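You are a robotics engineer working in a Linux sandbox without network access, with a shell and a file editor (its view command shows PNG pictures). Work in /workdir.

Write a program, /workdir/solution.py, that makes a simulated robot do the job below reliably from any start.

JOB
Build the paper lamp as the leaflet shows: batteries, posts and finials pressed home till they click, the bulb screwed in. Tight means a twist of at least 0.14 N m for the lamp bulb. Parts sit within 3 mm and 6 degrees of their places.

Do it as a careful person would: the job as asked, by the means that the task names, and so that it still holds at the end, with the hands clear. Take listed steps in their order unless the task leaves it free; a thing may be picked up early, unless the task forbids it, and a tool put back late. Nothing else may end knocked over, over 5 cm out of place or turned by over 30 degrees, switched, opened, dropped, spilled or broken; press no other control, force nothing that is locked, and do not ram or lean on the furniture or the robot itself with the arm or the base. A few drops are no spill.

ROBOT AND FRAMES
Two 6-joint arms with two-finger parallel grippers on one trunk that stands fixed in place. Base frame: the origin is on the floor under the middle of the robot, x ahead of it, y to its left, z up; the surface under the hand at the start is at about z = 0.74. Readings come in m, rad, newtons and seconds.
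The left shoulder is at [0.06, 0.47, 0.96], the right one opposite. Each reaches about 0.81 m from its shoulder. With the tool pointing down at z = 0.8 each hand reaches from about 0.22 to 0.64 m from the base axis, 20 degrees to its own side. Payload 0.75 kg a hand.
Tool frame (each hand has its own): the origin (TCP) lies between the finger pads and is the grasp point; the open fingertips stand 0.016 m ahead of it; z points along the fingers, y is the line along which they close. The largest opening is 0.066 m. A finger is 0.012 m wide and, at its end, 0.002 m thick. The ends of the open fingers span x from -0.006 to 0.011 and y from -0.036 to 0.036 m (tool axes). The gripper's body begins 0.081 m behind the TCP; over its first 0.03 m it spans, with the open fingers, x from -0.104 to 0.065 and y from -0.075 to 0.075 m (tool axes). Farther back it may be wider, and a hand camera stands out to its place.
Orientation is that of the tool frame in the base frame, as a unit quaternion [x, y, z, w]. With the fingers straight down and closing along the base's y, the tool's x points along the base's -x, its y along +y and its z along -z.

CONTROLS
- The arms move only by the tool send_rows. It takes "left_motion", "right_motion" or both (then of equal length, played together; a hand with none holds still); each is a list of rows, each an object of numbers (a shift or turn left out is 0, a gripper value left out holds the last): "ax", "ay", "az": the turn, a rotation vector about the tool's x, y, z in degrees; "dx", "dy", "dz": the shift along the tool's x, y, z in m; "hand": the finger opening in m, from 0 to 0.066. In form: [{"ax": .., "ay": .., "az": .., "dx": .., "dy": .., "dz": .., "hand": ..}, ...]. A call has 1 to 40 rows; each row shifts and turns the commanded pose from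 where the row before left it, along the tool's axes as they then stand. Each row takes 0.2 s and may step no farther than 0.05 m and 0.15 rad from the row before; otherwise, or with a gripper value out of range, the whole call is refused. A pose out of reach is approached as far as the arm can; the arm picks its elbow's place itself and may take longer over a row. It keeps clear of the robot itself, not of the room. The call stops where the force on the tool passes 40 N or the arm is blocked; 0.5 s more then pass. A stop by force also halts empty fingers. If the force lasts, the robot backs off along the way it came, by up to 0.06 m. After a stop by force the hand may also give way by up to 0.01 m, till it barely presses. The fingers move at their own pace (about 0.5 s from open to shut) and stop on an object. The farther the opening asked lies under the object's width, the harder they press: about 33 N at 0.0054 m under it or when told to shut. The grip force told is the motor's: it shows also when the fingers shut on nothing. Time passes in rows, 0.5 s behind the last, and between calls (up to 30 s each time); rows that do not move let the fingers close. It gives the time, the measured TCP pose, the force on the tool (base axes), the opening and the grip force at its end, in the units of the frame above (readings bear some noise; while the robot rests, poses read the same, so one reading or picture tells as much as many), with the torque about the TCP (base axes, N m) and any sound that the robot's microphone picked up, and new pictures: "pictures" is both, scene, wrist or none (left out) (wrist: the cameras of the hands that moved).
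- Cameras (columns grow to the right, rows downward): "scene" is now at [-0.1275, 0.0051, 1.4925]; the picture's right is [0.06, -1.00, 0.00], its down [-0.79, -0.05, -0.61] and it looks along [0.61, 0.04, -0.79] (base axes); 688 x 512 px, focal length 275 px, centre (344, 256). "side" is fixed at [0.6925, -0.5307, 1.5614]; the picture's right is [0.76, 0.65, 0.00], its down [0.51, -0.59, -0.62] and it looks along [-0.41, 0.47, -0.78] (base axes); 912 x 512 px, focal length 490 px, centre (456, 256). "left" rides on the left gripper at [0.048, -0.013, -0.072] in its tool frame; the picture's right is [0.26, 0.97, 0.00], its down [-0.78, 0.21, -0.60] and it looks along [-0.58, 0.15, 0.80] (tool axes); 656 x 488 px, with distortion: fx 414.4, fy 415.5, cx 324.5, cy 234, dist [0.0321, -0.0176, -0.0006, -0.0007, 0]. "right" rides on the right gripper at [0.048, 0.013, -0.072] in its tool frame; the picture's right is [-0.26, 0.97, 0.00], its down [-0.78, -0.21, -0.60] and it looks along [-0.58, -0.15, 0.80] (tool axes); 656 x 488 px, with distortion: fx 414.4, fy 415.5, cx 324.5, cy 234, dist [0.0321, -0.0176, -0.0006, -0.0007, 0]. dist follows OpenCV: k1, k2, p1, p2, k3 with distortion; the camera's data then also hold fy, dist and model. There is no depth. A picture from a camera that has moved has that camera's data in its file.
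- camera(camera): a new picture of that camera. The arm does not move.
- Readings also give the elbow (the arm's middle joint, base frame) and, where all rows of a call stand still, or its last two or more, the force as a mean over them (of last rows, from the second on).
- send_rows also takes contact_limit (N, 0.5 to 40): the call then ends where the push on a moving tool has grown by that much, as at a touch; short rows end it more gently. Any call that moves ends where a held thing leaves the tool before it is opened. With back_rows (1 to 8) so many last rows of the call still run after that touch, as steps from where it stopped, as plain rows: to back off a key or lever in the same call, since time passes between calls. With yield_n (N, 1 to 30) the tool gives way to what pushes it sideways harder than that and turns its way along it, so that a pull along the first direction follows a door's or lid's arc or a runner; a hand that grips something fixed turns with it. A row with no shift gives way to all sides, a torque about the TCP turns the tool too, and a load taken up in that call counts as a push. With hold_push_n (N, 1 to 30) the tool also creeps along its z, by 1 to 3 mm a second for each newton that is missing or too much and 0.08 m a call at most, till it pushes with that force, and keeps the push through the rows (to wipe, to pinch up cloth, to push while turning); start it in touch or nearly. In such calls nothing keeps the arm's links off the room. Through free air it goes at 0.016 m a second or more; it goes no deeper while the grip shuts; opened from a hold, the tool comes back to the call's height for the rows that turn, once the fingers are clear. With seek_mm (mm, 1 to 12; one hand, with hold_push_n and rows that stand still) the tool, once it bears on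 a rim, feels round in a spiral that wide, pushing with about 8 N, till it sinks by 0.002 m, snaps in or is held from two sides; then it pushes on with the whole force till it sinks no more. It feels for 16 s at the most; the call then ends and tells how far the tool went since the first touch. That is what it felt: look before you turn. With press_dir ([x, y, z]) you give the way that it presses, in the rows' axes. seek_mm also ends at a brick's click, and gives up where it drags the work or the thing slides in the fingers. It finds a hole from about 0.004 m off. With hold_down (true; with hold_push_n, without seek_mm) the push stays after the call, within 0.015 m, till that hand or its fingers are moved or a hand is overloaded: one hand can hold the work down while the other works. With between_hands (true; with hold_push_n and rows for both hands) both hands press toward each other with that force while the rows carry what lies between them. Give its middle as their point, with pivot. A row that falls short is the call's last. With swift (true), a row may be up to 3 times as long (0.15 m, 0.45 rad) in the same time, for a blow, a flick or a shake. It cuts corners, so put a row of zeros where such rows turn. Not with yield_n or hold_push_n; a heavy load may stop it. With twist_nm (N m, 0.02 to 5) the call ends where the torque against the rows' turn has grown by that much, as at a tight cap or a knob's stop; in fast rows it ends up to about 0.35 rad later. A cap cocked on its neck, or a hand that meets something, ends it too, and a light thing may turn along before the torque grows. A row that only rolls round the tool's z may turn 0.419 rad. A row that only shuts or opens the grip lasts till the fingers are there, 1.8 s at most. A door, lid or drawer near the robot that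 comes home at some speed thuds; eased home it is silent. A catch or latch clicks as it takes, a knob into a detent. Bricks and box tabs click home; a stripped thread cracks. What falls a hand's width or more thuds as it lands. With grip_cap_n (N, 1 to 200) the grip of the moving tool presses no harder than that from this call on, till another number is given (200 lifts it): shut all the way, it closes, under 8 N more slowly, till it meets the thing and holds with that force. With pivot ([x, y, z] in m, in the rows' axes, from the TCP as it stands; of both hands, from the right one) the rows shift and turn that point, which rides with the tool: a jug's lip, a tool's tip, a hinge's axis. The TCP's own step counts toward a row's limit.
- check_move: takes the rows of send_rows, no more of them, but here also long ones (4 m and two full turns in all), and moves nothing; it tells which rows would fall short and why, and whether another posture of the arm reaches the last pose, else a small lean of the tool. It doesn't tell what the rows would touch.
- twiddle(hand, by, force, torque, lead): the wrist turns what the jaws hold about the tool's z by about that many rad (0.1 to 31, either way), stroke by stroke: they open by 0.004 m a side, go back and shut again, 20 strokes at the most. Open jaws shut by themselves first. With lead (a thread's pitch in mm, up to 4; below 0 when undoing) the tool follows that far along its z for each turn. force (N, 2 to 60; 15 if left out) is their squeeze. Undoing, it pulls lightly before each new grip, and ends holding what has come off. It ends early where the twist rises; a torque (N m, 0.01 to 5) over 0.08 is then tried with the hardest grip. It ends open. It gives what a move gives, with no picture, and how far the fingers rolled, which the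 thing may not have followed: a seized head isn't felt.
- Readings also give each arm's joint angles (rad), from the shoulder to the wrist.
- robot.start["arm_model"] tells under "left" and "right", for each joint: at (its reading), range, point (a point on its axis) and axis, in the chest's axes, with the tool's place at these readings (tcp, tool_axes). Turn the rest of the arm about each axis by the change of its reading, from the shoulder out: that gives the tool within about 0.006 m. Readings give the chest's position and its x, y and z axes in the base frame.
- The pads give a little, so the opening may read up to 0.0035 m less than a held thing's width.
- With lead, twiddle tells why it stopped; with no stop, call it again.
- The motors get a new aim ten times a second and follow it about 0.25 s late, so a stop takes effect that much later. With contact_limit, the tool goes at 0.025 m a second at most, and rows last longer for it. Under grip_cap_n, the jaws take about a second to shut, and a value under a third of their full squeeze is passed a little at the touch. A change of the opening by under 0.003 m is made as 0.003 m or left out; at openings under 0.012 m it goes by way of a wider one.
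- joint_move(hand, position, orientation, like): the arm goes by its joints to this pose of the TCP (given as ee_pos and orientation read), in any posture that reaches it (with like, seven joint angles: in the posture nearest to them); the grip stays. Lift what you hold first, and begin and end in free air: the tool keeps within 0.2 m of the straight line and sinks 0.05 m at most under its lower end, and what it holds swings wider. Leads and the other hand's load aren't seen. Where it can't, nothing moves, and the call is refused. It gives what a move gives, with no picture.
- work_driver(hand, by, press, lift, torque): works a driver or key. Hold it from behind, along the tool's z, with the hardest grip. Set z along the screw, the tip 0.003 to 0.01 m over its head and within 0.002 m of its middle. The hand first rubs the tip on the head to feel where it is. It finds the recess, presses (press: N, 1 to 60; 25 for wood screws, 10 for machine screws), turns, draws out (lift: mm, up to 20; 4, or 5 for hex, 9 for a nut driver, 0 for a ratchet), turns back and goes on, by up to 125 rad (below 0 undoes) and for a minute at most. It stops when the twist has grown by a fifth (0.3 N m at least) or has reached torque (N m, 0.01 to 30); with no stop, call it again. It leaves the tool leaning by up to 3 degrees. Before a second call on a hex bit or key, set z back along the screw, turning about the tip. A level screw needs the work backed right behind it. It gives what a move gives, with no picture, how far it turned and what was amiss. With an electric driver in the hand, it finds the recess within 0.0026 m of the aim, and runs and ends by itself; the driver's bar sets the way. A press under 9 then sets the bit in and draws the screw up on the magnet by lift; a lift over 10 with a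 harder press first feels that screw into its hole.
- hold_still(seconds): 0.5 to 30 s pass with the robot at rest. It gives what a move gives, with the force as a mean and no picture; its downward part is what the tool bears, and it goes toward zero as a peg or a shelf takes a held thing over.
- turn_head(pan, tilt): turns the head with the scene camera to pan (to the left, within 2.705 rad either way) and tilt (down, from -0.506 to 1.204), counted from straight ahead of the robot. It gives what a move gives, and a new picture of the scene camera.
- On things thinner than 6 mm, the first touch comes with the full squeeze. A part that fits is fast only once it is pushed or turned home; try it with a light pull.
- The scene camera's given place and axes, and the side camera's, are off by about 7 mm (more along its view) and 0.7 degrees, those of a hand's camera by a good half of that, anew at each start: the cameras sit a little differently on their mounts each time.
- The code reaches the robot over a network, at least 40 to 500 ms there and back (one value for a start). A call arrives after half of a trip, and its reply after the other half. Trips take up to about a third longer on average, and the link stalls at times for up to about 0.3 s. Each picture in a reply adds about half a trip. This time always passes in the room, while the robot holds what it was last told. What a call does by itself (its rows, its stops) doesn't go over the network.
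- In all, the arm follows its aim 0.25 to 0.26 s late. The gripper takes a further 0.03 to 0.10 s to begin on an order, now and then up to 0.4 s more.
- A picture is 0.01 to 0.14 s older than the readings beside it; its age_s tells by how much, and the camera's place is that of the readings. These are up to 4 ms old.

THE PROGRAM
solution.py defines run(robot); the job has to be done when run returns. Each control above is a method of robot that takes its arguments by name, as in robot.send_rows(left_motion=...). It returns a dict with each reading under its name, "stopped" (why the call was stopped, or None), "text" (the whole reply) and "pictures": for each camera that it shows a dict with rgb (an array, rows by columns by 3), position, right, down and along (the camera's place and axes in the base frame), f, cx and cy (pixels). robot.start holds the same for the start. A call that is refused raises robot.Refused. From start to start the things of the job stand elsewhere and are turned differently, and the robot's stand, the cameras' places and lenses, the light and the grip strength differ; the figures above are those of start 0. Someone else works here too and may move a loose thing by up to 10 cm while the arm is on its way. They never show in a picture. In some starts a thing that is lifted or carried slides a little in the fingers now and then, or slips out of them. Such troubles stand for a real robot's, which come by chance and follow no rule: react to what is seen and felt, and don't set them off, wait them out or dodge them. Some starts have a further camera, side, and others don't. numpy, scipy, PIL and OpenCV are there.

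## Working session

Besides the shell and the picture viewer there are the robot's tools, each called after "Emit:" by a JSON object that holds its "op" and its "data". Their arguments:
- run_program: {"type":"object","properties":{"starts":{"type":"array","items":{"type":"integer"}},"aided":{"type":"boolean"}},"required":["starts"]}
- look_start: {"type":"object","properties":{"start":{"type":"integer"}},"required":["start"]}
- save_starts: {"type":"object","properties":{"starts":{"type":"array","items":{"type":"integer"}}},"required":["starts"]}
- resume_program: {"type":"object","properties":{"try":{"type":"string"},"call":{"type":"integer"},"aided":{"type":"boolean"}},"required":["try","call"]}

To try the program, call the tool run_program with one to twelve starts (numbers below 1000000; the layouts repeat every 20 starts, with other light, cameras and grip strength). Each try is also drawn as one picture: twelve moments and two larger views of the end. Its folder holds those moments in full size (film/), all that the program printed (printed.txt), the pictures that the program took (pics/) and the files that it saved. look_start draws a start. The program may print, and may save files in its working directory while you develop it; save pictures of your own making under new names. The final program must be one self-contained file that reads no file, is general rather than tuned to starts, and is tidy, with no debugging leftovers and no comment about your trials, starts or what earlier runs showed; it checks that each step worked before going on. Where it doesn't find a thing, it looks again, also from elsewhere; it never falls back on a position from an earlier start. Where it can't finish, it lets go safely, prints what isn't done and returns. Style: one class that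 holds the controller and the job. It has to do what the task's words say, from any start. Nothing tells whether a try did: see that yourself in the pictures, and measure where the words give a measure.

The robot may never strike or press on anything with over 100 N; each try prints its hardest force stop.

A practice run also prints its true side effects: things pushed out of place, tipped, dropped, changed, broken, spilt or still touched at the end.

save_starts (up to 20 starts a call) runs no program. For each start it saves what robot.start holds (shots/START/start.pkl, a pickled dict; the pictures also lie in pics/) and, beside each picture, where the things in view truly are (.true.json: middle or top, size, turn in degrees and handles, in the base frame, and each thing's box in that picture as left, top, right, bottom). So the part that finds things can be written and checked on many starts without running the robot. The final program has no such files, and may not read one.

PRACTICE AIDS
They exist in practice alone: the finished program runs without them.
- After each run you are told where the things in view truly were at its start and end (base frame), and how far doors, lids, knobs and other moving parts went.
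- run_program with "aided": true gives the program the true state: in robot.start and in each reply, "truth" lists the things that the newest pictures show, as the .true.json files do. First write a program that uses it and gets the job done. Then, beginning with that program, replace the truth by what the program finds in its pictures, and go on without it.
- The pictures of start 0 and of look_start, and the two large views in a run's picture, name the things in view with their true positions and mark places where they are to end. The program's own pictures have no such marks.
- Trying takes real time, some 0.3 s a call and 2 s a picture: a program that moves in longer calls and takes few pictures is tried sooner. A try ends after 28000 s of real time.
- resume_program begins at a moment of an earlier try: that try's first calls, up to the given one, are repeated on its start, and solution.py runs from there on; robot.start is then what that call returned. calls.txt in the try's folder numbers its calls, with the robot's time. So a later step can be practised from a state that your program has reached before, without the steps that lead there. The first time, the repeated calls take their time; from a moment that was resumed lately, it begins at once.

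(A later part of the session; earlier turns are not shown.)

Emit:
{"op": "run_program", "data": {"starts": [137,123,132]}}

```text
start 137: the program ran to its end; ended at 697 s after 389 calls; force stops 13, the hardest at 40 N; side effects: none; picture: runs/018_start137/film.png
truly, at the start (base frame, m): paper panel middle [0.43, -0.148, 0.816], turned 0.0 degrees; paper panel middle [0.43, -0.208, 0.816], turned 0.0 degrees; paper panel middle [0.43, -0.268, 0.816], turned 0.0 degrees; paper panel middle [0.43, -0.328, 0.816], turned 0.0 degrees; top frame middle [0.59, 0.22, 0.767], turned -90.0 degrees; lamp roof middle [0.621, -0.152, 0.771], turned -173.0 degrees; lamp battery middle [0.386, -0.029, 0.756], turned 70.0 degrees; lamp battery middle [0.493, -0.054, 0.756], turned -17.0 degrees; lamp bulb middle [0.476, -0.019, 0.765], turned -35.0 degrees; corner post middle [0.435, 0.15, 0.837], turned -90.0 degrees; brass finial middle [0.523, -0.239, 0.759], turned 159.0 degrees; corner post middle [0.435, 0.215, 0.837], turned -90.0 degrees; brass finial middle [0.587, -0.358, 0.759], turned 51.0 degrees; corner post middle [0.435, 0.28, 0.837], turned -90.0 degrees; brass finial middle [0.521, -0.197, 0.759], turned 67.0 degrees; corner post middle [0.435, 0.345, 0.837], turned -90.0 degrees
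truly, at the end (base frame, m): paper panel middle [0.43, -0.147, 0.816], turned 0.0 degrees; paper panel middle [0.43, -0.207, 0.816], turned 0.0 degrees; paper panel middle [0.43, -0.267, 0.816], turned 0.0 degrees; paper panel middle [0.43, -0.327, 0.816], turned 0.0 degrees; top frame middle [0.59, 0.22, 0.767], turned -90.0 degrees; lamp roof middle [0.621, -0.152, 0.771], turned -172.0 degrees; lamp battery middle [0.576, 0.049, 0.784], turned -107.0 degrees; lamp battery middle [0.597, 0.02, 0.784], turned -54.0 degrees; lamp bulb middle [0.556, 0.012, 0.814], turned 105.0 degrees; corner post middle [0.435, 0.15, 0.837], turned -90.0 degrees; brass finial middle [0.523, -0.239, 0.759], turned 159.0 degrees; corner post middle [0.435, 0.215, 0.837], turned -90.0 degrees; brass finial middle [0.587, -0.358, 0.759], turned 51.0 degrees; corner post middle [0.435, 0.28, 0.837], turned -90.0 degrees; brass finial middle [0.521, -0.197, 0.759], turned 67.0 degrees; corner post middle [0.435, 0.345, 0.837], turned -90.0 degrees
Setback: the battery is not where it was.
Setback: no battery is within reach.
Setback: no battery is within reach.
Setback: no battery is within reach.
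Setback: no battery is within reach.
The lamp is built.

start 123: the program ran to its end; ended at 730 s after 413 calls; force stops 16, the hardest at 40 N; side effects: none; picture: runs/018_start123/film.png
truly, at the start (base frame, m): paper panel middle [0.38, -0.148, 0.816], turned 0.0 degrees; paper panel middle [0.38, -0.208, 0.816], turned 0.0 degrees; paper panel middle [0.38, -0.268, 0.816], turned 0.0 degrees; paper panel middle [0.38, -0.328, 0.816], turned 0.0 degrees; top frame middle [0.54, 0.22, 0.767], turned -90.0 degrees; lamp roof middle [0.512, -0.181, 0.771], turned 63.0 degrees; lamp battery middle [0.353, -0.049, 0.756], turned -47.0 degrees; lamp battery middle [0.433, -0.054, 0.756], turned 31.0 degrees; lamp bulb middle [0.346, 0.014, 0.765], turned 147.0 degrees; corner post middle [0.385, 0.15, 0.837], turned -90.0 degrees; brass finial middle [0.57, -0.348, 0.759], turned -160.0 degrees; corner post middle [0.385, 0.215, 0.837], turned -90.0 degrees; brass finial middle [0.623, -0.31, 0.759], turned 153.0 degrees; corner post middle [0.385, 0.28, 0.837], turned -90.0 degrees; brass finial middle [0.54, -0.289, 0.759], turned -13.0 degrees; corner post middle [0.385, 0.345, 0.837], turned -90.0 degrees
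truly, at the end (base frame, m): paper panel middle [0.38, -0.147, 0.816], turned 0.0 degrees; paper panel middle [0.38, -0.207, 0.816], turned 0.0 degrees; paper panel middle [0.38, -0.267, 0.816], turned 0.0 degrees; paper panel middle [0.38, -0.327, 0.816], turned 0.0 degrees; top frame middle [0.54, 0.22, 0.767], turned -90.0 degrees; lamp roof middle [0.512, -0.181, 0.771], turned 63.0 degrees; lamp battery middle [0.56, 0.038, 0.784], turned 132.0 degrees; lamp battery middle [0.571, 0.004, 0.784], turned -135.0 degrees; lamp bulb middle [0.529, 0.009, 0.814], turned -122.0 degrees; corner post middle [0.385, 0.15, 0.837], turned -90.0 degrees; brass finial middle [0.57, -0.348, 0.759], turned -160.0 degrees; corner post middle [0.385, 0.215, 0.837], turned -90.0 degrees; brass finial middle [0.623, -0.31, 0.759], turned 153.0 degrees; corner post middle [0.385, 0.28, 0.837], turned -90.0 degrees; brass finial middle [0.54, -0.289, 0.759], turned -13.0 degrees; corner post middle [0.385, 0.345, 0.837], turned -90.0 degrees
Setback: the battery sticks.
The lamp is built.

start 132: the program ran to its end; ended at 813 s after 422 calls; force stops 11, the hardest at 40 N; side effects: none; picture: runs/018_start132/film.png
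truly, at the start (base frame, m): paper panel middle [0.38, -0.148, 0.816], turned 0.0 degrees; paper panel middle [0.38, -0.208, 0.816], turned 0.0 degrees; paper panel middle [0.38, -0.268, 0.816], turned 0.0 degrees; paper panel middle [0.38, -0.328, 0.816], turned 0.0 degrees; top frame middle [0.54, 0.22, 0.767], turned -90.0 degrees; lamp roof middle [0.512, -0.212, 0.771], turned -87.0 degrees; lamp battery middle [0.369, -0.017, 0.756], turned -60.0 degrees; lamp battery middle [0.481, -0.105, 0.756], turned 62.0 degrees; lamp bulb middle [0.423, -0.028, 0.765], turned 55.0 degrees; corner post middle [0.385, 0.15, 0.837], turned -90.0 degrees; brass finial middle [0.484, -0.323, 0.759], turned -92.0 degrees; corner post middle [0.385, 0.215, 0.837], turned -90.0 degrees; brass finial middle [0.592, -0.384, 0.759], turned -166.0 degrees; corner post middle [0.385, 0.28, 0.837], turned -90.0 degrees; brass finial middle [0.4, -0.185, 0.759], turned 176.0 degrees; corner post middle [0.385, 0.345, 0.837], turned -90.0 degrees
truly, at the end (base frame, m): paper panel middle [0.38, -0.146, 0.816], turned 0.0 degrees; paper panel middle [0.38, -0.206, 0.816], turned 0.0 degrees; paper panel middle [0.38, -0.266, 0.816], turned 0.0 degrees; paper panel middle [0.38, -0.326, 0.816], turned 0.0 degrees; top frame middle [0.54, 0.22, 0.767], turned -90.0 degrees; lamp roof middle [0.512, -0.212, 0.771], turned -87.0 degrees; lamp battery middle [0.541, 0.026, 0.784], turned -142.0 degrees; lamp battery middle [0.553, -0.008, 0.784], turned -117.0 degrees; lamp bulb middle [0.512, -0.004, 0.814], turned 90.0 degrees; corner post middle [0.385, 0.15, 0.837], turned -90.0 degrees; brass finial middle [0.484, -0.323, 0.759], turned -92.0 degrees; corner post middle [0.385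, 0.215, 0.837], turned -90.0 degrees; brass finial middle [0.592, -0.384, 0.759], turned -166.0 degrees; corner post middle [0.385, 0.28, 0.837], turned -90.0 degrees; brass finial middle [0.4, -0.185, 0.759], turned 176.0 degrees; corner post middle [0.385, 0.345, 0.837], turned -90.0 degrees
Setback: the battery sticks.
Setback: the battery sticks.
The lamp is built.
```

```bash
cd /workdir; for s in 137 123 132; do echo == $s; grep -v "see \|rival\|CHECKP\|guesses\|closed" runs/018_start$s/dev.txt | cut -c1-190 | sed 's/the force on the tool passed its limit at 40 N (the readings are from after the stop); the commanded pose is now the measured one/F40/' | grep -v "misfit bulb" > /tmp/o$s.txt; done; cat /tmp/o137.txt
```

```text
== 137
== 123
== 132
[1 0] kit [0.5948 0.0005 0.7486] 0.8558
[12 15] mount left 0.8699 [ 0.2 -4.7  1.   0.2  1.8  1. ]
[33 55] mount right 0.8969 [-0.8 -3.  -1.7  5.6  5.4 -0.7]
[47 79] ease -0.4
[47 79] TAKE battery [-0.2276 -0.0205  0.0069] left z [0.9996 0.     0.0292] at [-0.0005  0.      0.009 ] lay_down -1.145
[49 87] SETBACK the battery is not where it was
[58 113] TAKE battery [-0.2004 -0.016   0.0069] right z [0.9738 0.     0.2272] at [-0.0005  0.      0.0089] lay_down -1.315
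[64 130] at part right [-0.3694  0.976   0.7094]
[66 133] lift 0.015 [-0.462   1.5339 15.831 ] [2.0, 3.5, -8.8]
[67 134] lift 0.03 [ 0.6165  0.6694 30.9779] [1.7, 2.9, -8.4]
[68 134] STEP lay_down right -1.798 
[76 150] TAKE battery [-0.2233 -0.0418  0.0069] left z [ 0.8415  0.     -0.5403] at [-0.0004  0.      0.0403] put_in 2.788
[82 168] at part left [0.5251 0.4194 0.3515]
[84 171] lift 0.015 [-0.8939  0.1281 12.8443] [7.7, -8.0, -10.9]
[85 172] lift 0.03 [-0.4828  0.0699 28.7398] [12.7, -14.5, -9.2]
[86 172] STEP put_in left 1.101 0
[91 185] base share 0.8647 529.6
[91 185] misfit battery [ 0.1 -0.4 41.7] [-4. -3. -2.]
[94 187] misfit battery [ 1.  -1.3 29.2] [ -8. -12.  -5.]
[94 187] misfit battery [ 1.  -1.3 29.2] [ -8. -12.  -5.]
[97 189] misfit battery [-1.  -0.8 25.2] [-2. -1. -7.]
[100 193] misfit battery [-1.3  0.4 16.1] [-5. -1. -2.]
[101 196] pressed 5 [1.6, -0.6, 9.5] [-0.27, -0.27, -0.43] False
[104 196] JUMP
[104 196] misfit battery [-0.6  0.5 12.3] [  -5. -128.   -3.]
[104 196] misfit battery [-0.6  0.5 12.3] [  -5. -128.   -3.]
[104 196] misfit battery [-0.6  0.5 12.3] [  -5. -128.   -3.]
[107 199] misfit battery [-0.3 -0.3  6.7] [ -2. -12.  -6.]
[107 199] misfit battery [-0.3 -0.3  6.7] [ -2. -12.  -6.]
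[108 202] REPLY send_rows heard: snap
[108 202] pressed 14 [8.9, -5.7, 18.0] [-0.73, -0.31, -0.43] True
[111 203] JUMP
[111 203] misfit battery [-0.2  0.2  0.9] [ -8. -60.  -8.]
[116 208] misfit battery [0.7 0.3 0.5] [ -1. -39.   1.]
[116 208] DONE battery
[116 208] SETBACK no battery is within reach
[116 208] SETBACK no battery is within reach
[116 208] SETBACK no battery is within reach
[116 208] SETBACK no battery is within reach
[116 208] TAKE battery [-0.1035 -0.0773  0.0072] right z [0.9996 0.     0.0292] at [-0.0005  0.      0.009 ] lay_down -0.7769
[125 236] at part right [-2.2902  0.7672 -0.8732]
[127 238] lift 0.015 [ 0.8957 -0.697  14.2265] [-0.7, 0.8, -8.4]
[128 240] lift 0.03 [ 1.7998 -0.195  30.1661] [7.6, 7.4, -8.5]
[129 240] STEP lay_down right -1.34 
[138 261] TAKE battery [-0.1956  0.0176  0.0073] right z [ 0.6929  0.1857 -0.6967] at [-0.0003 -0.0001  0.0403] put_in 2.896
[143 275] at part right [0.0811 0.021  0.3189]
[145 277] lift 0.015 [ 0.0664 -0.4961 14.7259] [4.6, 14.0, -9.2]
[146 279] lift 0.03 [-0.172  -1.1032 29.3438] [4.5, 16.5, -9.4]
[147 279] STEP put_in right 1.116 0
[152 291] base share 0.7479 552.4
[152 291] misfit battery [-1.2 -2.7 34.5] [ 0. 13. -5.]
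[155 293] misfit battery [-0.7 -0.6 24.7] [ 2.  6. -4.]
[158 296] misfit battery [ 0.4 -0.7 14.8] [-5.  2. -2.]
[158 296] misfit battery [ 0.4 -0.7 14.8] [-5.  2. -2.]
[158 296] misfit battery [ 0.4 -0.7 14.8] [-5.  2. -2.]
[158 296] misfit battery [ 0.4 -0.7 14.8] [-5.  2. -2.]
[161 299] misfit battery [ 1.9 -0.4  6.7] [-4. -4. -6.]
[164 301] misfit battery [ 2.  -0.4  5. ] [  3.  -0. -13.]
[164 301] misfit battery [ 2.  -0.4  5. ] [  3.  -0. -13.]
[165 304] REPLY send_rows heard: snap
[165 304] pressed 14 [3.0, 2.8, 19.1] [0.28, -0.53, -0.22] True
[168 305] JUMP
[168 305] misfit battery [-1.2 -0.5  0.2] [ -9.  36. -14.]
[173 310] misfit battery [-1.  -0.   0.3] [ -5.  26. -13.]
[173 310] DONE battery
[173 310] TAKE bulb [-0.0939  0.0076  0.0048] right z [ 0.7566  0.2027 -0.6216] at [0.0015 0.0004 0.0478] put_in 3.427
[179 329] at part right [-0.3479 -0.2262 -0.3267]
[181 332] lift 0.015 [ 0.8461  0.8001 15.6668] [-0.2, -1.4, -8.0]
[182 333] lift 0.03 [ 1.1008  0.9023 30.0257] [4.3, 6.0, -8.5]
[183 333] ease -0.4
[183 333] ROOM [-0.039  0.012  0.   ] [0.   0.   0.46] 0.2503
[183 333] HOLD left [ 0.6212 -0.3587 -0.6967] [ 0.8007  1.0301  0.9919 -0.5566  0.37   -2.507 ] [ 0.945   1.0411  0.9684 -0.9331  0.7572 -1.7623]
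[190 352] at part left [-0.6627  0.212  -0.2018]
[192 354] pull 6 [-0.1625  0.513   0.2721] [19.4, -22.1, -21.3]
[193 356] pull 8 [0.5167 0.3301 1.2405] [22.0, -24.2, -23.2]
[194 358] pull 10 [ 0.1301 -0.5069  2.024 ] [16.4, -19.7, -24.7]
[195 359] REPLY send_rows stopped in row 4 (left hand): F40
[196 361] REPLY send_rows stopped in row 6 (left hand): F40
[197 362] REPLY send_rows stopped in row 4 (left hand): F40
[198 364] REPLY send_rows stopped in row 6 (left hand): F40
[199 365] REPLY send_rows stopped in row 4 (left hand): F40
[200 366] REPLY send_rows stopped in row 4 (left hand): F40
[200 366] carried [  16.0047    5.0931   23.8718 -223.3938    3.8884  216.0573] [-6.5, 3.5, 4.3]
[201 370] carried [ 1.6859  0.732  -0.6994 -6.0526  0.8124 13.8019] [-14.9, 23.1, 0.2]
[207 377] base [-0.0374  0.0104  0.0002] [ 0.     -0.      0.2348]
[207 377] ease -0.03366
[207 377] ROOM [-0.014  0.012  0.   ] [0.   0.   0.46] 0.185
[207 377] HOLD left [ 0.4555 -0.4555 -0.7648] [ 0.8219  0.9237  1.1557 -0.455   0.3968 -2.5948] [ 0.841   1.0281  0.9434 -0.6025  0.5974 -2.3038]
[213 388] at part left [-0.6236 -0.269  -0.8325]
[215 391] pull 6 [ 0.5106 -0.0446  1.0839] [-2.5, 3.7, -17.6]
[216 393] pull 8 [0.2557 0.0486 1.3707] [1.0, -1.0, -19.4]
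[217 394] pull 10 [ 0.0947 -1.3719  2.4697] [11.5, -14.3, -21.1]
[218 397] carried [  9.393    2.2834  -6.4188 -14.1094  21.6185   1.8367] [-18.7, 24.5, -3.0]
[219 400] carried [ 0.5622  1.0671 -1.1434 -0.5181 -1.4458  9.1181] [-20.8, 24.2, 9.3]
[224 407] base [-0.0139  0.0107  0.0002] [ 0.     -0.0002  0.5979]
[224 407] ease 0.1548
[224 407] ROOM [-0.039  0.012  0.   ] [0.   0.   0.46] 0.2567
[224 407] HOLD left [ 0.595  -0.595  -0.5403] [ 0.9131  1.042   1.0718 -1.3607  0.5824  1.6725] [ 0.912   0.9408  1.2893 -1.609   0.4526  1.8697]
[231 422] at part left [-0.4532 -0.7272 -0.2433]
[233 425] pull 6 [-0.7437  0.6136  0.1539] [13.4, -15.0, -21.9]
[234 426] pull 8 [-1.0773  0.6976  0.3537] [11.9, -16.2, -23.0]
[235 428] REPLY send_rows stopped in row 5 (left hand): F40
[236 430] pull 10 [ 0.0214 -1.8052  4.0978] [14.2, -20.2, -30.3]
[237 431] REPLY send_rows stopped in row 2 (left hand): F40
[238 432] REPLY send_rows stopped in row 4 (left hand): F40
[239 433] REPLY send_rows stopped in row 4 (left hand): F40
[240 435] REPLY send_rows stopped in row 4 (left hand): F40
[241 436] REPLY send_rows stopped in row 4 (left hand): F40
[242 438] REPLY send_rows stopped in row 4 (left hand): F40
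[242 438] carried [  -8.3119    3.6861   20.6417 -105.8206   -1.0004  -65.7487] [-1.4, 5.2, -0.3]
[243 440] carried [ -3.3742   2.8744   1.6739 -10.1439   0.9046 -10.2622] [14.6, -18.2, -18.6]
[250 456] base [-0.0344  0.0121  0.0004] [-0.     -0.0001  0.6392]
[250 456] STEP put_in right 1.684 0
[256 475] base share 0.8048 494.8
[272 505] at part left [ 0.807   0.1678 -0.2898]
[274 511] stroke 11 0.1148 [-20.3, 14.1, 9.9] [-0.04 -0.35  0.25] 0.0384 q2 0.6423 base [-0.034   0.0119] 0.6389
[281 522] stroke 11 0.07589 [-20.7, 13.6, 8.8] [-0.08 -0.39  0.22] 0.0386 q2 0.6519 base [-0.0337  0.012 ] 0.6423
[290 537] stroke 11 0.06619 [-20.9, 12.6, 9.1] [-0.19 -0.53  0.25] 0.0384 q2 0.6755 base [-0.0338  0.012 ] 0.6415
[299 551] stroke 11 0.1324 [-24.2, 16.1, 10.3] [-0.18 -0.25  0.23] 0.0386 q2 0.6787 base [-0.0337  0.0124] 0.6415
[308 565] stroke 11 0.0358 [-22.5, 15.7, 8.8] [-0.05 -0.43  0.19] 0.0384 q2 0.6182 base [-0.034   0.0127] 0.6398
[315 577] stroke 11 0.05117 [-21.7, 15.6, 9.6] [-0.07 -0.47  0.22] 0.0386 q2 0.6487 base [-0.0338  0.0125] 0.6407
[322 589] stroke 11 0.06151 [-21.9, 14.6, 8.7] [-0.1  -0.5   0.24] 0.0384 q2 0.6456 base [-0.0338  0.0124] 0.64
[329 600] stroke 11 0.0805 [-20.5, 12.4, 8.0] [-0.16 -0.53  0.27] 0.0386 q2 0.6429 base [-0.0339  0.0124] 0.6399
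[336 612] stroke 11 0.1022 [-21.2, 13.4, 8.6] [-0.13 -0.43  0.26] 0.0384 q2 0.6396 base [-0.0338  0.0125] 0.6398
[345 626] stroke 11 0.1384 [-22.5, 14.7, 9.1] [-0.22 -0.4   0.29] 0.0384 q2 0.6462 base [-0.034   0.0123] 0.6389
[352 638] stroke 11 0.04456 [-22.9, 15.3, 10.4] [-0.07 -0.43  0.2 ] 0.0384 q2 0.6348 base [-0.0339  0.0124] 0.6396
[359 650] stroke 11 0.115 [-21.9, 14.5, 8.8] [-0.27 -0.36  0.25] 0.0384 q2 0.6245 base [-0.0339  0.0124] 0.6384
[366 661] stroke 11 0.07535 [-23.2, 16.1, 8.7] [-0.13 -0.4   0.22] 0.0384 q2 0.6373 base [-0.0339  0.0124] 0.6388
[373 672] stroke 8 0.2997 [-13.5, 8.5, 8.5] [-0.09 -0.36  0.44] 0.0384 q2 0.8764 base [-0.0338  0.0123] 0.6383
[381 684] stroke 8 0.257 [-15.8, 10.8, 8.9] [-0.11 -0.4   0.4 ] 0.0384 q2 0.8756 base [-0.0339  0.0122] 0.6389
[388 692] DONE bulb
[389 696] cpu 77.6 real 1452 MB 168
```

```bash
cd /workdir && grep -v "misfit\|JUMP" /tmp/o123.txt; grep -v "misfit\|JUMP" /tmp/o132.txt
```

```text
[1 0] kit [0.5291 0.0044 0.7466] 0.81
[12 14] mount left 0.9101 [ 4.4  0.8 -1.6  0.2  8.7 -4. ]
[33 47] mount right 0.9385 [ 1.1 -0.3  0.3 -0.1  1.   5.2]
[47 73] ease -0.4
[47 73] ROOM [-0.014  0.012  0.   ] [0.    0.    0.368] 0.2983
[47 73] HOLD right [ 0.5579  0.3221 -0.7648] [ 0.8549  0.9292  1.1294 -0.5085  0.4257  0.7627] [ 0.7993  0.9073  1.1749  0.1612  0.3397 -0.1795]
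[52 82] at part right [-0.4222  0.1226  0.1496]
[54 85] pull 6 [1.0529 1.3031 4.3394] [2.9, 3.6, -18.1]
[55 86] REPLY send_rows stopped in row 6 (right hand): F40
[55 86] carried [  2.727  -14.9447   5.1489 179.2755   2.2248 210.6508] [-3.5, -6.6, -1.0]
[56 90] carried [-0.4601 -6.7276 -1.0934  3.9145  2.1702  4.7866] [19.5, 18.1, -14.9]
[62 101] base [-0.009   0.0076  0.0001] [-0.0001 -0.      0.1203]
[62 101] ease -0.2127
[62 101] ROOM [0.    0.012 0.   ] [0.   0.   0.46] 0.2946
[62 101] HOLD left [ 0.1667 -0.6223 -0.7648] [0.6614 0.9236 1.1518 0.7264 0.5511 2.1264] [0.7276 0.8881 1.2243 0.2759 0.3509 2.8434]
[69 118] at part left [ 1.0385 -0.3241  0.2528]
[71 121] pull 6 [-0.5831  0.8805  0.136 ] [3.5, -2.5, -18.0]
[72 122] pull 8 [-0.8772 -0.59    1.0953] [15.4, -10.3, -21.8]
[73 124] REPLY send_rows stopped in row 5 (left hand): F40
[74 126] REPLY send_rows stopped in row 4 (left hand): the arm was blocked; the commanded pose is now the measured one
[75 127] REPLY send_rows stopped in row 4 (left hand): F40
[76 129] pull 10 [ 2.1123 -1.7226  3.8244] [18.1, -13.1, -28.6]
[77 130] REPLY send_rows stopped in row 3 (left hand): F40
[78 131] REPLY send_rows stopped in row 4 (left hand): F40
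[79 132] REPLY send_rows stopped in row 4 (left hand): F40
[80 134] REPLY send_rows stopped in row 5 (left hand): F40
[81 135] REPLY send_rows stopped in row 3 (left hand): F40
[82 136] REPLY send_rows stopped in row 4 (left hand): F40
[82 136] carried [  -1.0011    5.0133    5.7554 -179.7645    7.4987  207.5381] [-1.2, -1.7, 1.3]
[83 139] carried [ 2.1135  6.5156 -0.4871 -1.277   2.3137  1.0452] [21.1, -20.3, -16.3]
[89 154] base [-0.0041  0.0064  0.0002] [ 0.0001 -0.0001  0.1988]
[89 154] ease 0.02013
[89 154] ROOM [-0.014  0.012  0.   ] [0.    0.    0.368] 0.2961
[89 154] HOLD left [ 0.1667 -0.6223 -0.7648] [0.6769 0.9234 1.1491 0.6536 0.5043 2.2647] [0.7229 0.863  1.2735 0.472  0.3556 2.5837]
[94 162] at part left [-0.3092 -0.5433 -0.2779]
[96 164] pull 6 [-0.2673 -0.0545  0.437 ] [0.3, 0.5, -18.4]
[97 166] pull 8 [ 0.0392 -0.6859  2.0192] [14.5, -11.5, -20.3]
[98 168] pull 10 [ 0.2194 -0.6962  2.4265] [19.3, -17.2, -21.0]
[99 169] REPLY send_rows stopped in row 4 (left hand): F40
[100 170] REPLY send_rows stopped in row 5 (left hand): F40
[101 172] REPLY send_rows stopped in row 5 (left hand): F40
[102 173] REPLY send_rows stopped in row 5 (left hand): F40
[103 175] REPLY send_rows stopped in row 4 (left hand): F40
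[104 176] REPLY send_rows stopped in row 5 (left hand): F40
[104 176] carried [  4.7876  -4.8136  10.6767 -65.5126   5.2395  83.6809] [-5.6, 1.6, -2.0]
[105 178] carried [ 1.7637 -1.2653 -0.5144  2.2918  3.9625  3.7633] [22.9, -15.8, -15.3]
[110 187] base [-0.0131  0.0113  0.0002] [-0.0001 -0.0002  0.3405]
[110 187] TAKE battery [-0.1691 -0.0321  0.0072] left z [0.9655 0.2587 0.0292] at [-0.0005 -0.0001  0.041 ] lay_down -1.079
[119 221] at part left [ 0.2855 -1.5311  1.1081]
[121 224] lift 0.015 [-1.1341  1.443   5.8449] [7.9, -13.8, -8.0]
[125 228] SETBACK the battery sticks
[128 237] TAKE battery [-0.1693 -0.03    0.0073] left z [0.9655 0.2587 0.0292] at [-0.0005 -0.0001  0.041 ] lay_down -0.4683
[134 260] at part left [-0.1109  0.7637  0.7511]
[136 262] lift 0.015 [ 0.6128 -1.4173 13.9323] [8.3, -15.2, -8.2]
[137 264] lift 0.03 [ 0.4086 -0.7382 28.9881] [12.0, -21.9, -6.8]
[138 264] STEP lay_down left -1.199 
[146 281] TAKE battery [0.0018 0.3819 0.0068] left z [ 0.7566  0.2027 -0.6216] at [-0.0004 -0.0001  0.0403] put_in 3.341
[152 299] at part left [ 0.6935 -0.3334  0.4162]
[154 301] lift 0.015 [ 0.6877  0.5089 14.0487] [11.1, -7.5, -9.8]
[155 303] lift 0.03 [ 1.4316 -0.3912 30.1006] [16.1, -9.0, -8.8]
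[156 303] STEP put_in left 1.681 0
[161 314] base share 0.8397 611.1
[167 320] RETRY
[183 337] pressed 14 [13.7, -6.5, 17.4] [-0.23, -0.09, -0.28] False
[187 340] pressed 18.9 [21.7, -10.9, 25.7] [-0.15, -0.08, -0.34] False
[191 344] REPLY send_rows stopped in row 6 (left hand): F40
[191 344] pressed 23.8 [-12.9, 6.6, 2.1] [-0.15, -0.28, 0.27] False
[195 348] pressed 29.4 [3.4, 0.0, 35.4] [-0.48, 0.06, -0.12] False
[203 354] AGAIN battery 1
[211 374] at part left [ 0.846  -0.2805 -0.5054]
[216 380] base share 0.9296 474.6
[220 385] pressed 14 [-5.0, 4.4, 25.0] [-0.2, 0.18, -0.2] False
[224 389] REPLY send_rows heard: snap
[224 389] pressed 18.9 [-2.9, 0.2, 25.3] [-0.06, -0.29, 0.45] True
[232 395] DONE battery
[232 395] TAKE battery [-0.1193 -0.0323  0.0076] right z [0.9655 0.2587 0.0292] at [-0.0005 -0.0001  0.025 ] lay_down -0.8582
[239 420] at part right [-0.2771  0.9376  0.5972]
[241 422] lift 0.015 [ 0.2529 -1.3795 14.4024] [0.8, -0.6, -7.0]
[242 424] lift 0.03 [ 1.6583 -0.1282 30.3232] [4.0, 2.7, -8.1]
[243 424] STEP lay_down right -1.636 
[251 440] TAKE battery [-0.0349 -0.3521  0.0068] right z [ 0.7287  0.4207 -0.5403] at [-0.0004 -0.0002  0.0403] put_in 3.248
[256 454] at part right [0.0808 0.4789 0.863 ]
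[258 456] lift 0.015 [-0.4609 -0.3828 15.9964] [13.7, -1.3, -8.9]
[259 457] lift 0.03 [-0.2942 -0.8792 30.1202] [-0.9, 0.7, -9.2]
[260 457] STEP put_in right 1.297 0
[265 469] base share 0.8825 307.1
[275 480] pressed 5 [0.4, 1.1, 8.3] [0.11, 0.0, 0.31] False
[282 487] pressed 14 [13.6, 9.4, 18.8] [0.23, 0.06, 0.28] False
[286 491] REPLY send_rows heard: snap
[286 491] pressed 18.9 [4.0, 3.9, 24.5] [0.12, -0.31, -0.16] True
[294 497] DONE battery
[294 497] TAKE bulb [-0.1828  0.0453  0.0053] right z [ 0.8128  0.2178 -0.5403] at [0.0016 0.0004 0.0479] put_in 3.899
[300 515] at part right [-0.199   0.1449 -1.1839]
[302 517] lift 0.015 [-0.8402  0.5167 15.2583] [-1.6, -2.2, -7.9]
[303 519] lift 0.03 [ 1.2317  0.541  31.0765] [0.5, -1.1, -8.0]
[304 519] ease 0.24
[304 519] STEP put_in right 1.808 0
[309 533] base share 0.8636 479.6
[325 562] at part left [ 0.4205 -0.4218 -0.0461]
[327 568] stroke 14 0.114 [-25.4, 16.5, 9.9] [-0.1  -0.35  0.27] 0.0387 q2 0.5609 base [-0.0109  0.0109] 0.3275
[334 582] stroke 14 0.1535 [-21.6, 12.0, 8.2] [-0.19 -0.37  0.33] 0.0387 q2 0.6 base [-0.0104  0.0112] 0.3279
[342 597] stroke 14 0.1181 [-23.5, 15.0, 7.5] [-0.18 -0.32  0.27] 0.0384 q2 0.5654 base [-0.0103  0.0112] 0.3276
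[349 611] stroke 14 0.1246 [-22.8, 14.5, 9.4] [ 0.03 -0.37  0.28] 0.0384 q2 0.5883 base [-0.0103  0.0111] 0.3275
[356 624] stroke 14 0.1377 [-22.0, 12.1, 6.2] [-0.22 -0.36  0.31] 0.0384 q2 0.591 base [-0.0103  0.0108] 0.328
[363 637] stroke 14 0.1408 [-24.4, 14.3, 9.2] [-0.14 -0.42  0.33] 0.0387 q2 0.5872 base [-0.0102  0.0105] 0.3277
[370 651] stroke 14 0.1265 [-23.0, 14.0, 8.4] [-0.22 -0.37  0.3 ] 0.0387 q2 0.6012 base [-0.0102  0.0102] 0.3279
[377 664] stroke 14 0.1012 [-23.1, 13.4, 7.6] [-0.27 -0.44  0.3 ] 0.0384 q2 0.5876 base [-0.01    0.0103] 0.3282
[384 678] stroke 14 0.1259 [-23.2, 13.5, 8.9] [-0.12 -0.39  0.3 ] 0.0384 q2 0.5848 base [-0.0101  0.0103] 0.3269
[391 691] stroke 14 0.1307 [-24.4, 15.6, 8.5] [-0.2  -0.36  0.3 ] 0.0384 q2 0.588 base [-0.01    0.0102] 0.3267
[398 705] stroke 14 0.6335 [-23.9, 14.4, 6.6] [-0.19 -0.27  0.84] 0.0387 q2 0.5947 base [-0.0102  0.0102] 0.3273
[405 717] stroke 8 0.3075 [-13.0, 9.2, 8.5] [-0.13 -0.24  0.39] 0.0387 q2 0.7855 base [-0.0103  0.0099] 0.3246
[412 726] DONE bulb
[413 730] cpu 116.6 real 1554 MB 201
[1 0] kit [ 0.5501 -0.0003  0.7513] 0.8392
[12 16] mount left 0.9299 [ 1.9 -1.5 -1.6  4.8  0.9 -0.6]
[33 54] mount right 0.8972 [-1.2 -1.6 -7.5  6.1 -3.2 -2.7]
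[47 82] ease -0.4
[47 82] ROOM [0.    0.012 0.   ] [0.    0.    0.276] 0.1623
[47 82] HOLD left [ 0.2178 -0.8128 -0.5403] [ 0.6098  0.9911  1.1828  1.417   0.5845 -1.8647] [ 0.672   0.8972  1.3866  1.9003  0.3256 -2.1667]
[53 95] at part left [-0.2851 -1.0734  0.1096]
[55 98] pull 6 [-0.1033  0.6064  0.1169] [19.6, -14.7, -23.5]
[56 100] pull 8 [-0.0957  0.6023  0.4233] [13.2, -9.2, -23.7]
[57 101] pull 10 [-0.4849  0.4933  1.0368] [17.0, -9.8, -25.6]
[58 102] REPLY send_rows stopped in row 3 (left hand): F40
[59 104] REPLY send_rows stopped in row 4 (left hand): F40
[59 104] carried [ -0.6214  -3.8807  11.5368 218.4805  -5.3665 130.0755] [-6.9, 2.1, -1.5]
[60 107] carried [-1.2565 -3.2757  0.5752 10.9927 -4.7812  3.9298] [17.6, -15.8, -21.2]
[66 122] base [-0.0017  0.0065  0.0002] [-0.0001 -0.0002  0.057 ]
[66 122] ease -0.4
[66 122] ROOM [0.    0.012 0.   ] [0.   0.   0.46] 0.2731
[66 122] HOLD left [ 0.3221 -0.5579 -0.7648] [ 0.719   0.9193  1.1464  0.4303  0.4299 -0.651 ] [ 0.8086  0.9053  1.1748 -0.3692  0.3977  0.4676]
[71 132] at part left [ 0.5762  0.3125 -0.6555]
[73 135] pull 6 [-0.8294 -0.0828  0.6231] [1.5, -3.0, -18.8]
[74 137] pull 8 [-0.5153  0.0054  1.1217] [22.8, -18.0, -20.7]
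[75 138] pull 10 [0.1909 0.3054 1.9294] [14.8, -13.1, -20.8]
[76 140] REPLY send_rows stopped in row 4 (left hand): F40
[77 141] REPLY send_rows stopped in row 4 (left hand): F40
[78 143] REPLY send_rows stopped in row 4 (left hand): F40
[79 144] REPLY send_rows stopped in row 4 (left hand): F40
[80 146] REPLY send_rows stopped in row 4 (left hand): F40
[81 147] REPLY send_rows stopped in row 5 (left hand): F40
[81 147] carried [  0.001   -2.7449   5.9491 199.3561  -6.3951 238.6448] [-0.9, -0.2, -0.2]
[82 151] carried [-1.8215 -2.1953 -1.6205  0.0232 -4.9902  9.1476] [-10.5, 11.9, 0.8]
[89 166] base [-0.0022  0.0087  0.0002] [-0.    -0.     0.132]
[89 166] ease -0.4
[89 166] ROOM [0.    0.012 0.   ] [0.   0.   0.46] 0.2726
[89 166] HOLD left [ 0.1667 -0.6223 -0.7648] [0.6699 0.9402 1.12   0.6515 0.5441 2.1147] [0.7427 0.8912 1.2207 0.2131 0.34   2.8126]
[95 181] at part left [ 0.8556  0.6904 -0.5373]
[97 184] pull 6 [ 2.727  -1.4169  5.4242] [-0.4, -0.3, -16.2]
[98 187] REPLY send_rows stopped in row 12 (left hand): F40
[98 187] carried [ -2.4728   1.6541   5.0478 -55.9952  -3.4186  62.9553] [-11.2, 7.9, -2.0]
[99 189] carried [  1.1799   2.3324   0.3139 -10.755    5.458   14.8739] [17.6, -16.1, -13.6]
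[105 198] base [-0.0002  0.0081  0.0002] [-0.0002 -0.0002  0.0979]
[105 198] TAKE battery [-0.1489 -0.0052  0.0072] right z [ 0.6442  0.     -0.7648] at [-0.0003  0.      0.0404] put_in 2.565
[114 224] at part right [-0.043  -0.4077  0.7742]
[116 226] lift 0.015 [-1.374  -3.2043  7.8913] [4.5, 12.6, -12.5]
[117 228] lift 0.03 [-1.2877 -3.9887 21.6575] [2.8, 8.8, -11.6]
[127 252] STEP put_in right 1.33 0
[134 277] base share 0.8269 519.6
[147 293] REPLY send_rows heard: snap
[147 293] pressed 14 [10.9, 11.9, 23.5] [-0.09, 0.17, -0.14] True
[155 299] DONE battery
[155 299] TAKE battery [-0.0809 -0.0934  0.0074] right z [ 0.8608  0.2307 -0.4536] at [-0.0004 -0.0001  0.0402] put_in 2.192
[164 325] at part right [ 1.8249 -1.552   2.353 ]
[166 327] lift 0.015 [-6.5839  3.238   5.6863] [23.9, 12.7, -9.5]
[170 333] SETBACK the battery sticks
[178 354] TAKE battery [-0.0839 -0.0852  0.0071] right z [ 0.8608  0.2307 -0.4536] at [-0.0004 -0.0001  0.0402] put_in 2.101
[185 368] at part right [ 1.1724 -0.0922  2.8984]
[187 370] lift 0.015 [-5.4131  2.718   6.3927] [19.8, 11.5, -9.4]
[188 373] lift 0.03 [-4.659   1.4909 20.6067] [-1.9, 0.4, -8.5]
[192 379] SETBACK the battery sticks
[200 395] TAKE battery [-0.0885 -0.0815  0.0071] right z [ 0.9003  0.2412 -0.3624] at [-0.0005 -0.0001  0.0412] put_in 2.439
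[207 409] at part right [1.3798 0.4047 2.1356]
[209 411] lift 0.015 [-0.0642  0.788  11.4541] [18.8, 12.4, -8.7]
[210 413] lift 0.03 [-0.4344 -0.4775 26.5595] [17.7, 11.7, -8.4]
[211 413] STEP put_in right 1.152 0
[217 431] base share 0.7341 280.8
[230 447] REPLY send_rows heard: snap
[230 447] pressed 14 [9.6, 7.7, 19.8] [0.03, -0.19, -0.2] True
[238 454] DONE battery
[238 454] TAKE bulb [-0.1418 -0.0068  0.0059] right z [ 0.9519  0.2551 -0.17  ] at [0.0019 0.0005 0.0487] put_in 2.906
[245 480] at part right [ 0.3013  0.9574 -0.463 ]
[247 483] lift 0.015 [ 0.649  -1.2066 13.3584] [-0.4, -1.0, -8.7]
[248 485] lift 0.03 [ 0.4374 -0.7666 27.8381] [-0.2, -0.3, -9.1]
[249 485] ease -0.4
[249 485] ROOM [-0.028  0.     0.   ] [0.    0.    0.368] 0.3214
[249 485] HOLD left [ 0.6212 -0.3587 -0.6967] [ 0.8667  0.9119  1.2333 -0.9215  0.3927 -1.9855] [ 0.981   0.9591  1.1353 -0.9707  0.6894 -1.6948]
[255 504] at part left [ 0.3619  0.6115 -0.8952]
[257 507] REPLY send_rows stopped in row 6 (left hand): F40
[257 507] pull 6 [-0.4205  0.1074  0.0998] [2.3, -0.9, 0.4]
[258 509] pull 8 [ 0.1758 -0.0135  0.4955] [4.4, -6.3, -28.2]
[259 511] REPLY send_rows stopped in row 5 (left hand): F40
[259 511] pull 10 [ 1.7449 -0.5822  0.0982] [1.3, -1.2, -3.5]
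[260 514] carried [ 23.2632   5.8199 -12.9741 -21.6313  37.6724 -13.8762] [-12.8, 20.3, -6.1]
[261 518] carried [ 1.9949  0.2786 -1.1348 -3.2453  6.7104 -4.2336] [0.1, 0.2, -3.1]
[267 526] base [-0.0272 -0.0007  0.0004] [-0.0001 -0.0001  0.3612]
[267 526] ease 0.3312
[267 526] STEP put_in right 1.459 0
[274 552] base share 0.8364 328.9
[295 591] at part right [-1.455  -1.0751 -4.3322]
[297 597] stroke 12 0.05959 [-13.3, -19.0, 11.9] [ 0.34 -0.03  0.18] 0.0385 q2 0.6048 base [-0.0268 -0.0005] 0.3595
[306 613] stroke 12 0.1047 [-11.0, -16.5, 11.2] [0.29 0.06 0.21] 0.0385 q2 0.6182 base [-0.0265 -0.0005] 0.3598
[315 628] stroke 12 0.06561 [-15.2, -22.2, 12.3] [0.39 0.05 0.2 ] 0.0385 q2 0.6168 base [-0.0274 -0.0016] 0.3636
[324 644] stroke 12 0.1057 [-12.7, -20.4, 11.7] [0.37 0.06 0.24] 0.0385 q2 0.6097 base [-0.0273 -0.0016] 0.3638
[333 660] stroke 12 0.07409 [-10.5, -18.2, 9.3] [ 0.44 -0.05  0.23] 0.0385 q2 0.6145 base [-0.0265 -0.0015] 0.3627
[342 676] stroke 12 0.1093 [-8.8, -16.0, 10.8] [ 0.41 -0.05  0.26] 0.0385 q2 0.6272 base [-0.026  -0.0012] 0.36
[351 691] stroke 12 0.08161 [-10.6, -20.2, 10.0] [ 0.48 -0.27  0.26] 0.0385 q2 0.6054 base [-0.0261 -0.0015] 0.3602
[360 707] stroke 12 0.06794 [-10.7, -19.7, 9.5] [ 0.63 -0.2   0.29] 0.0385 q2 0.6082 base [-0.026  -0.0013] 0.3598
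[369 723] stroke 12 0.09777 [-4.7, -11.0, 9.5] [ 0.51 -0.02  0.28] 0.0385 q2 0.6044 base [-0.0261 -0.0013] 0.3578
[378 738] stroke 12 0.06015 [-12.2, -20.2, 8.8] [ 0.56 -0.16  0.26] 0.0385 q2 0.6056 base [-0.0268 -0.002 ] 0.3614
[387 754] stroke 12 0.03437 [-10.6, -20.2, 10.4] [ 0.65 -0.13  0.26] 0.0385 q2 0.6082 base [-0.0267 -0.0022] 0.3626
[396 770] stroke 12 0.2153 [-13.6, -21.7, 10.1] [ 0.45 -0.25  0.4 ] 0.0385 q2 0.6176 base [-0.027  -0.0026] 0.3644
[405 785] stroke 8 0.3629 [-6.7, -13.0, 7.2] [ 0.51 -0.07  0.54] 0.0355 q2 0.9799 base [-0.0268 -0.0026] 0.3631
[414 798] stroke 8 0.3983 [-7.4, -15.4, 6.4] [ 0.48 -0.09  0.57] 0.0355 q2 0.9865 base [-0.0268 -0.0032] 0.354
[421 808] DONE bulb
[422 812] cpu 67.03 real 1651 MB 172
```

```bash
cd /workdir && ls runs | tail -20; grep -h "held\|pull\|turn\|down\|free" runs/016*/dev.txt | cut -c1-220
```

```text
015_start103
015_start105
015_start107
015_start108
015_start109
015_start117
016_start103
017_start101
017_start122
017_start123
017_start124
017_start126
017_start130
017_start132
017_start135
017_start137
017_start139
018_start123
018_start132
018_start137
[70 100] held base [-0.415   5.6771  0.2161] [ 0.0007 -0.0007  0.0455] tool [-5.0818  7.9482 49.65  ] 1.095 [-10.9, 10.0, 4.9] [-0.38, -0.01, -0.13] 0.0256
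[73 102] pull 3 base [-0.623   6.0297  0.5242] [ 0.0004 -0.0009  0.0439] tool [-5.2582  8.4147 50.0424] 1.093 [12.8, -14.7, -17.0] [-0.2, -0.31, -0.11] 0.0256
[76 105] pull 6 base [2.4058 5.1442 4.0973] [-0.0011 -0.0129  0.0343] tool [-2.7426  7.483  53.6545] 1.088 [14.0, -15.7, -18.5] [0.33, 0.28, 0.17] 0.0256
[79 108] turn 0.1 base [1.0428 5.4624 3.7148] [-0.003  -0.0102  0.1246] tool [-4.5712  7.4223 53.7018] 1.185 [-16.9, 21.7, -3.3] [-0.39, 0.02, -0.14] 0.0256
[82 110] turn 0.2 base [0.8098 5.5617 3.448 ] [ 0.0004 -0.0117  0.2168] tool [-5.0831  6.8271 53.7035] 1.284 [-17.1, 23.3, -3.5] [-0.36, 0.0, -0.14] 0.0256
[85 113] turn 0.3 base [1.5234 7.0342 3.7694] [ 0.0069 -0.0105  0.3187] tool [-4.3207  7.475  54.046 ] 1.386 [-19.3, 25.0, -3.3] [-0.33, 0.08, -0.15] 0.0256
[88 116] down base [1.1942 7.2223 0.4336] [0.0009 0.0001 0.3269] tool [-3.9838  8.0142 50.6941] 1.397 [-13.5, 16.7, 6.3] [0.15, -0.1, 0.1] 0.0256
[93 120] free base [1.1421 7.132  0.2866] [-0.0014  0.      0.3271] tool [-28.8363  12.084   83.1249] 1.395 [15.6, -20.2, -7.6] [-0.28, 0.03, -0.16] 0.0397
```

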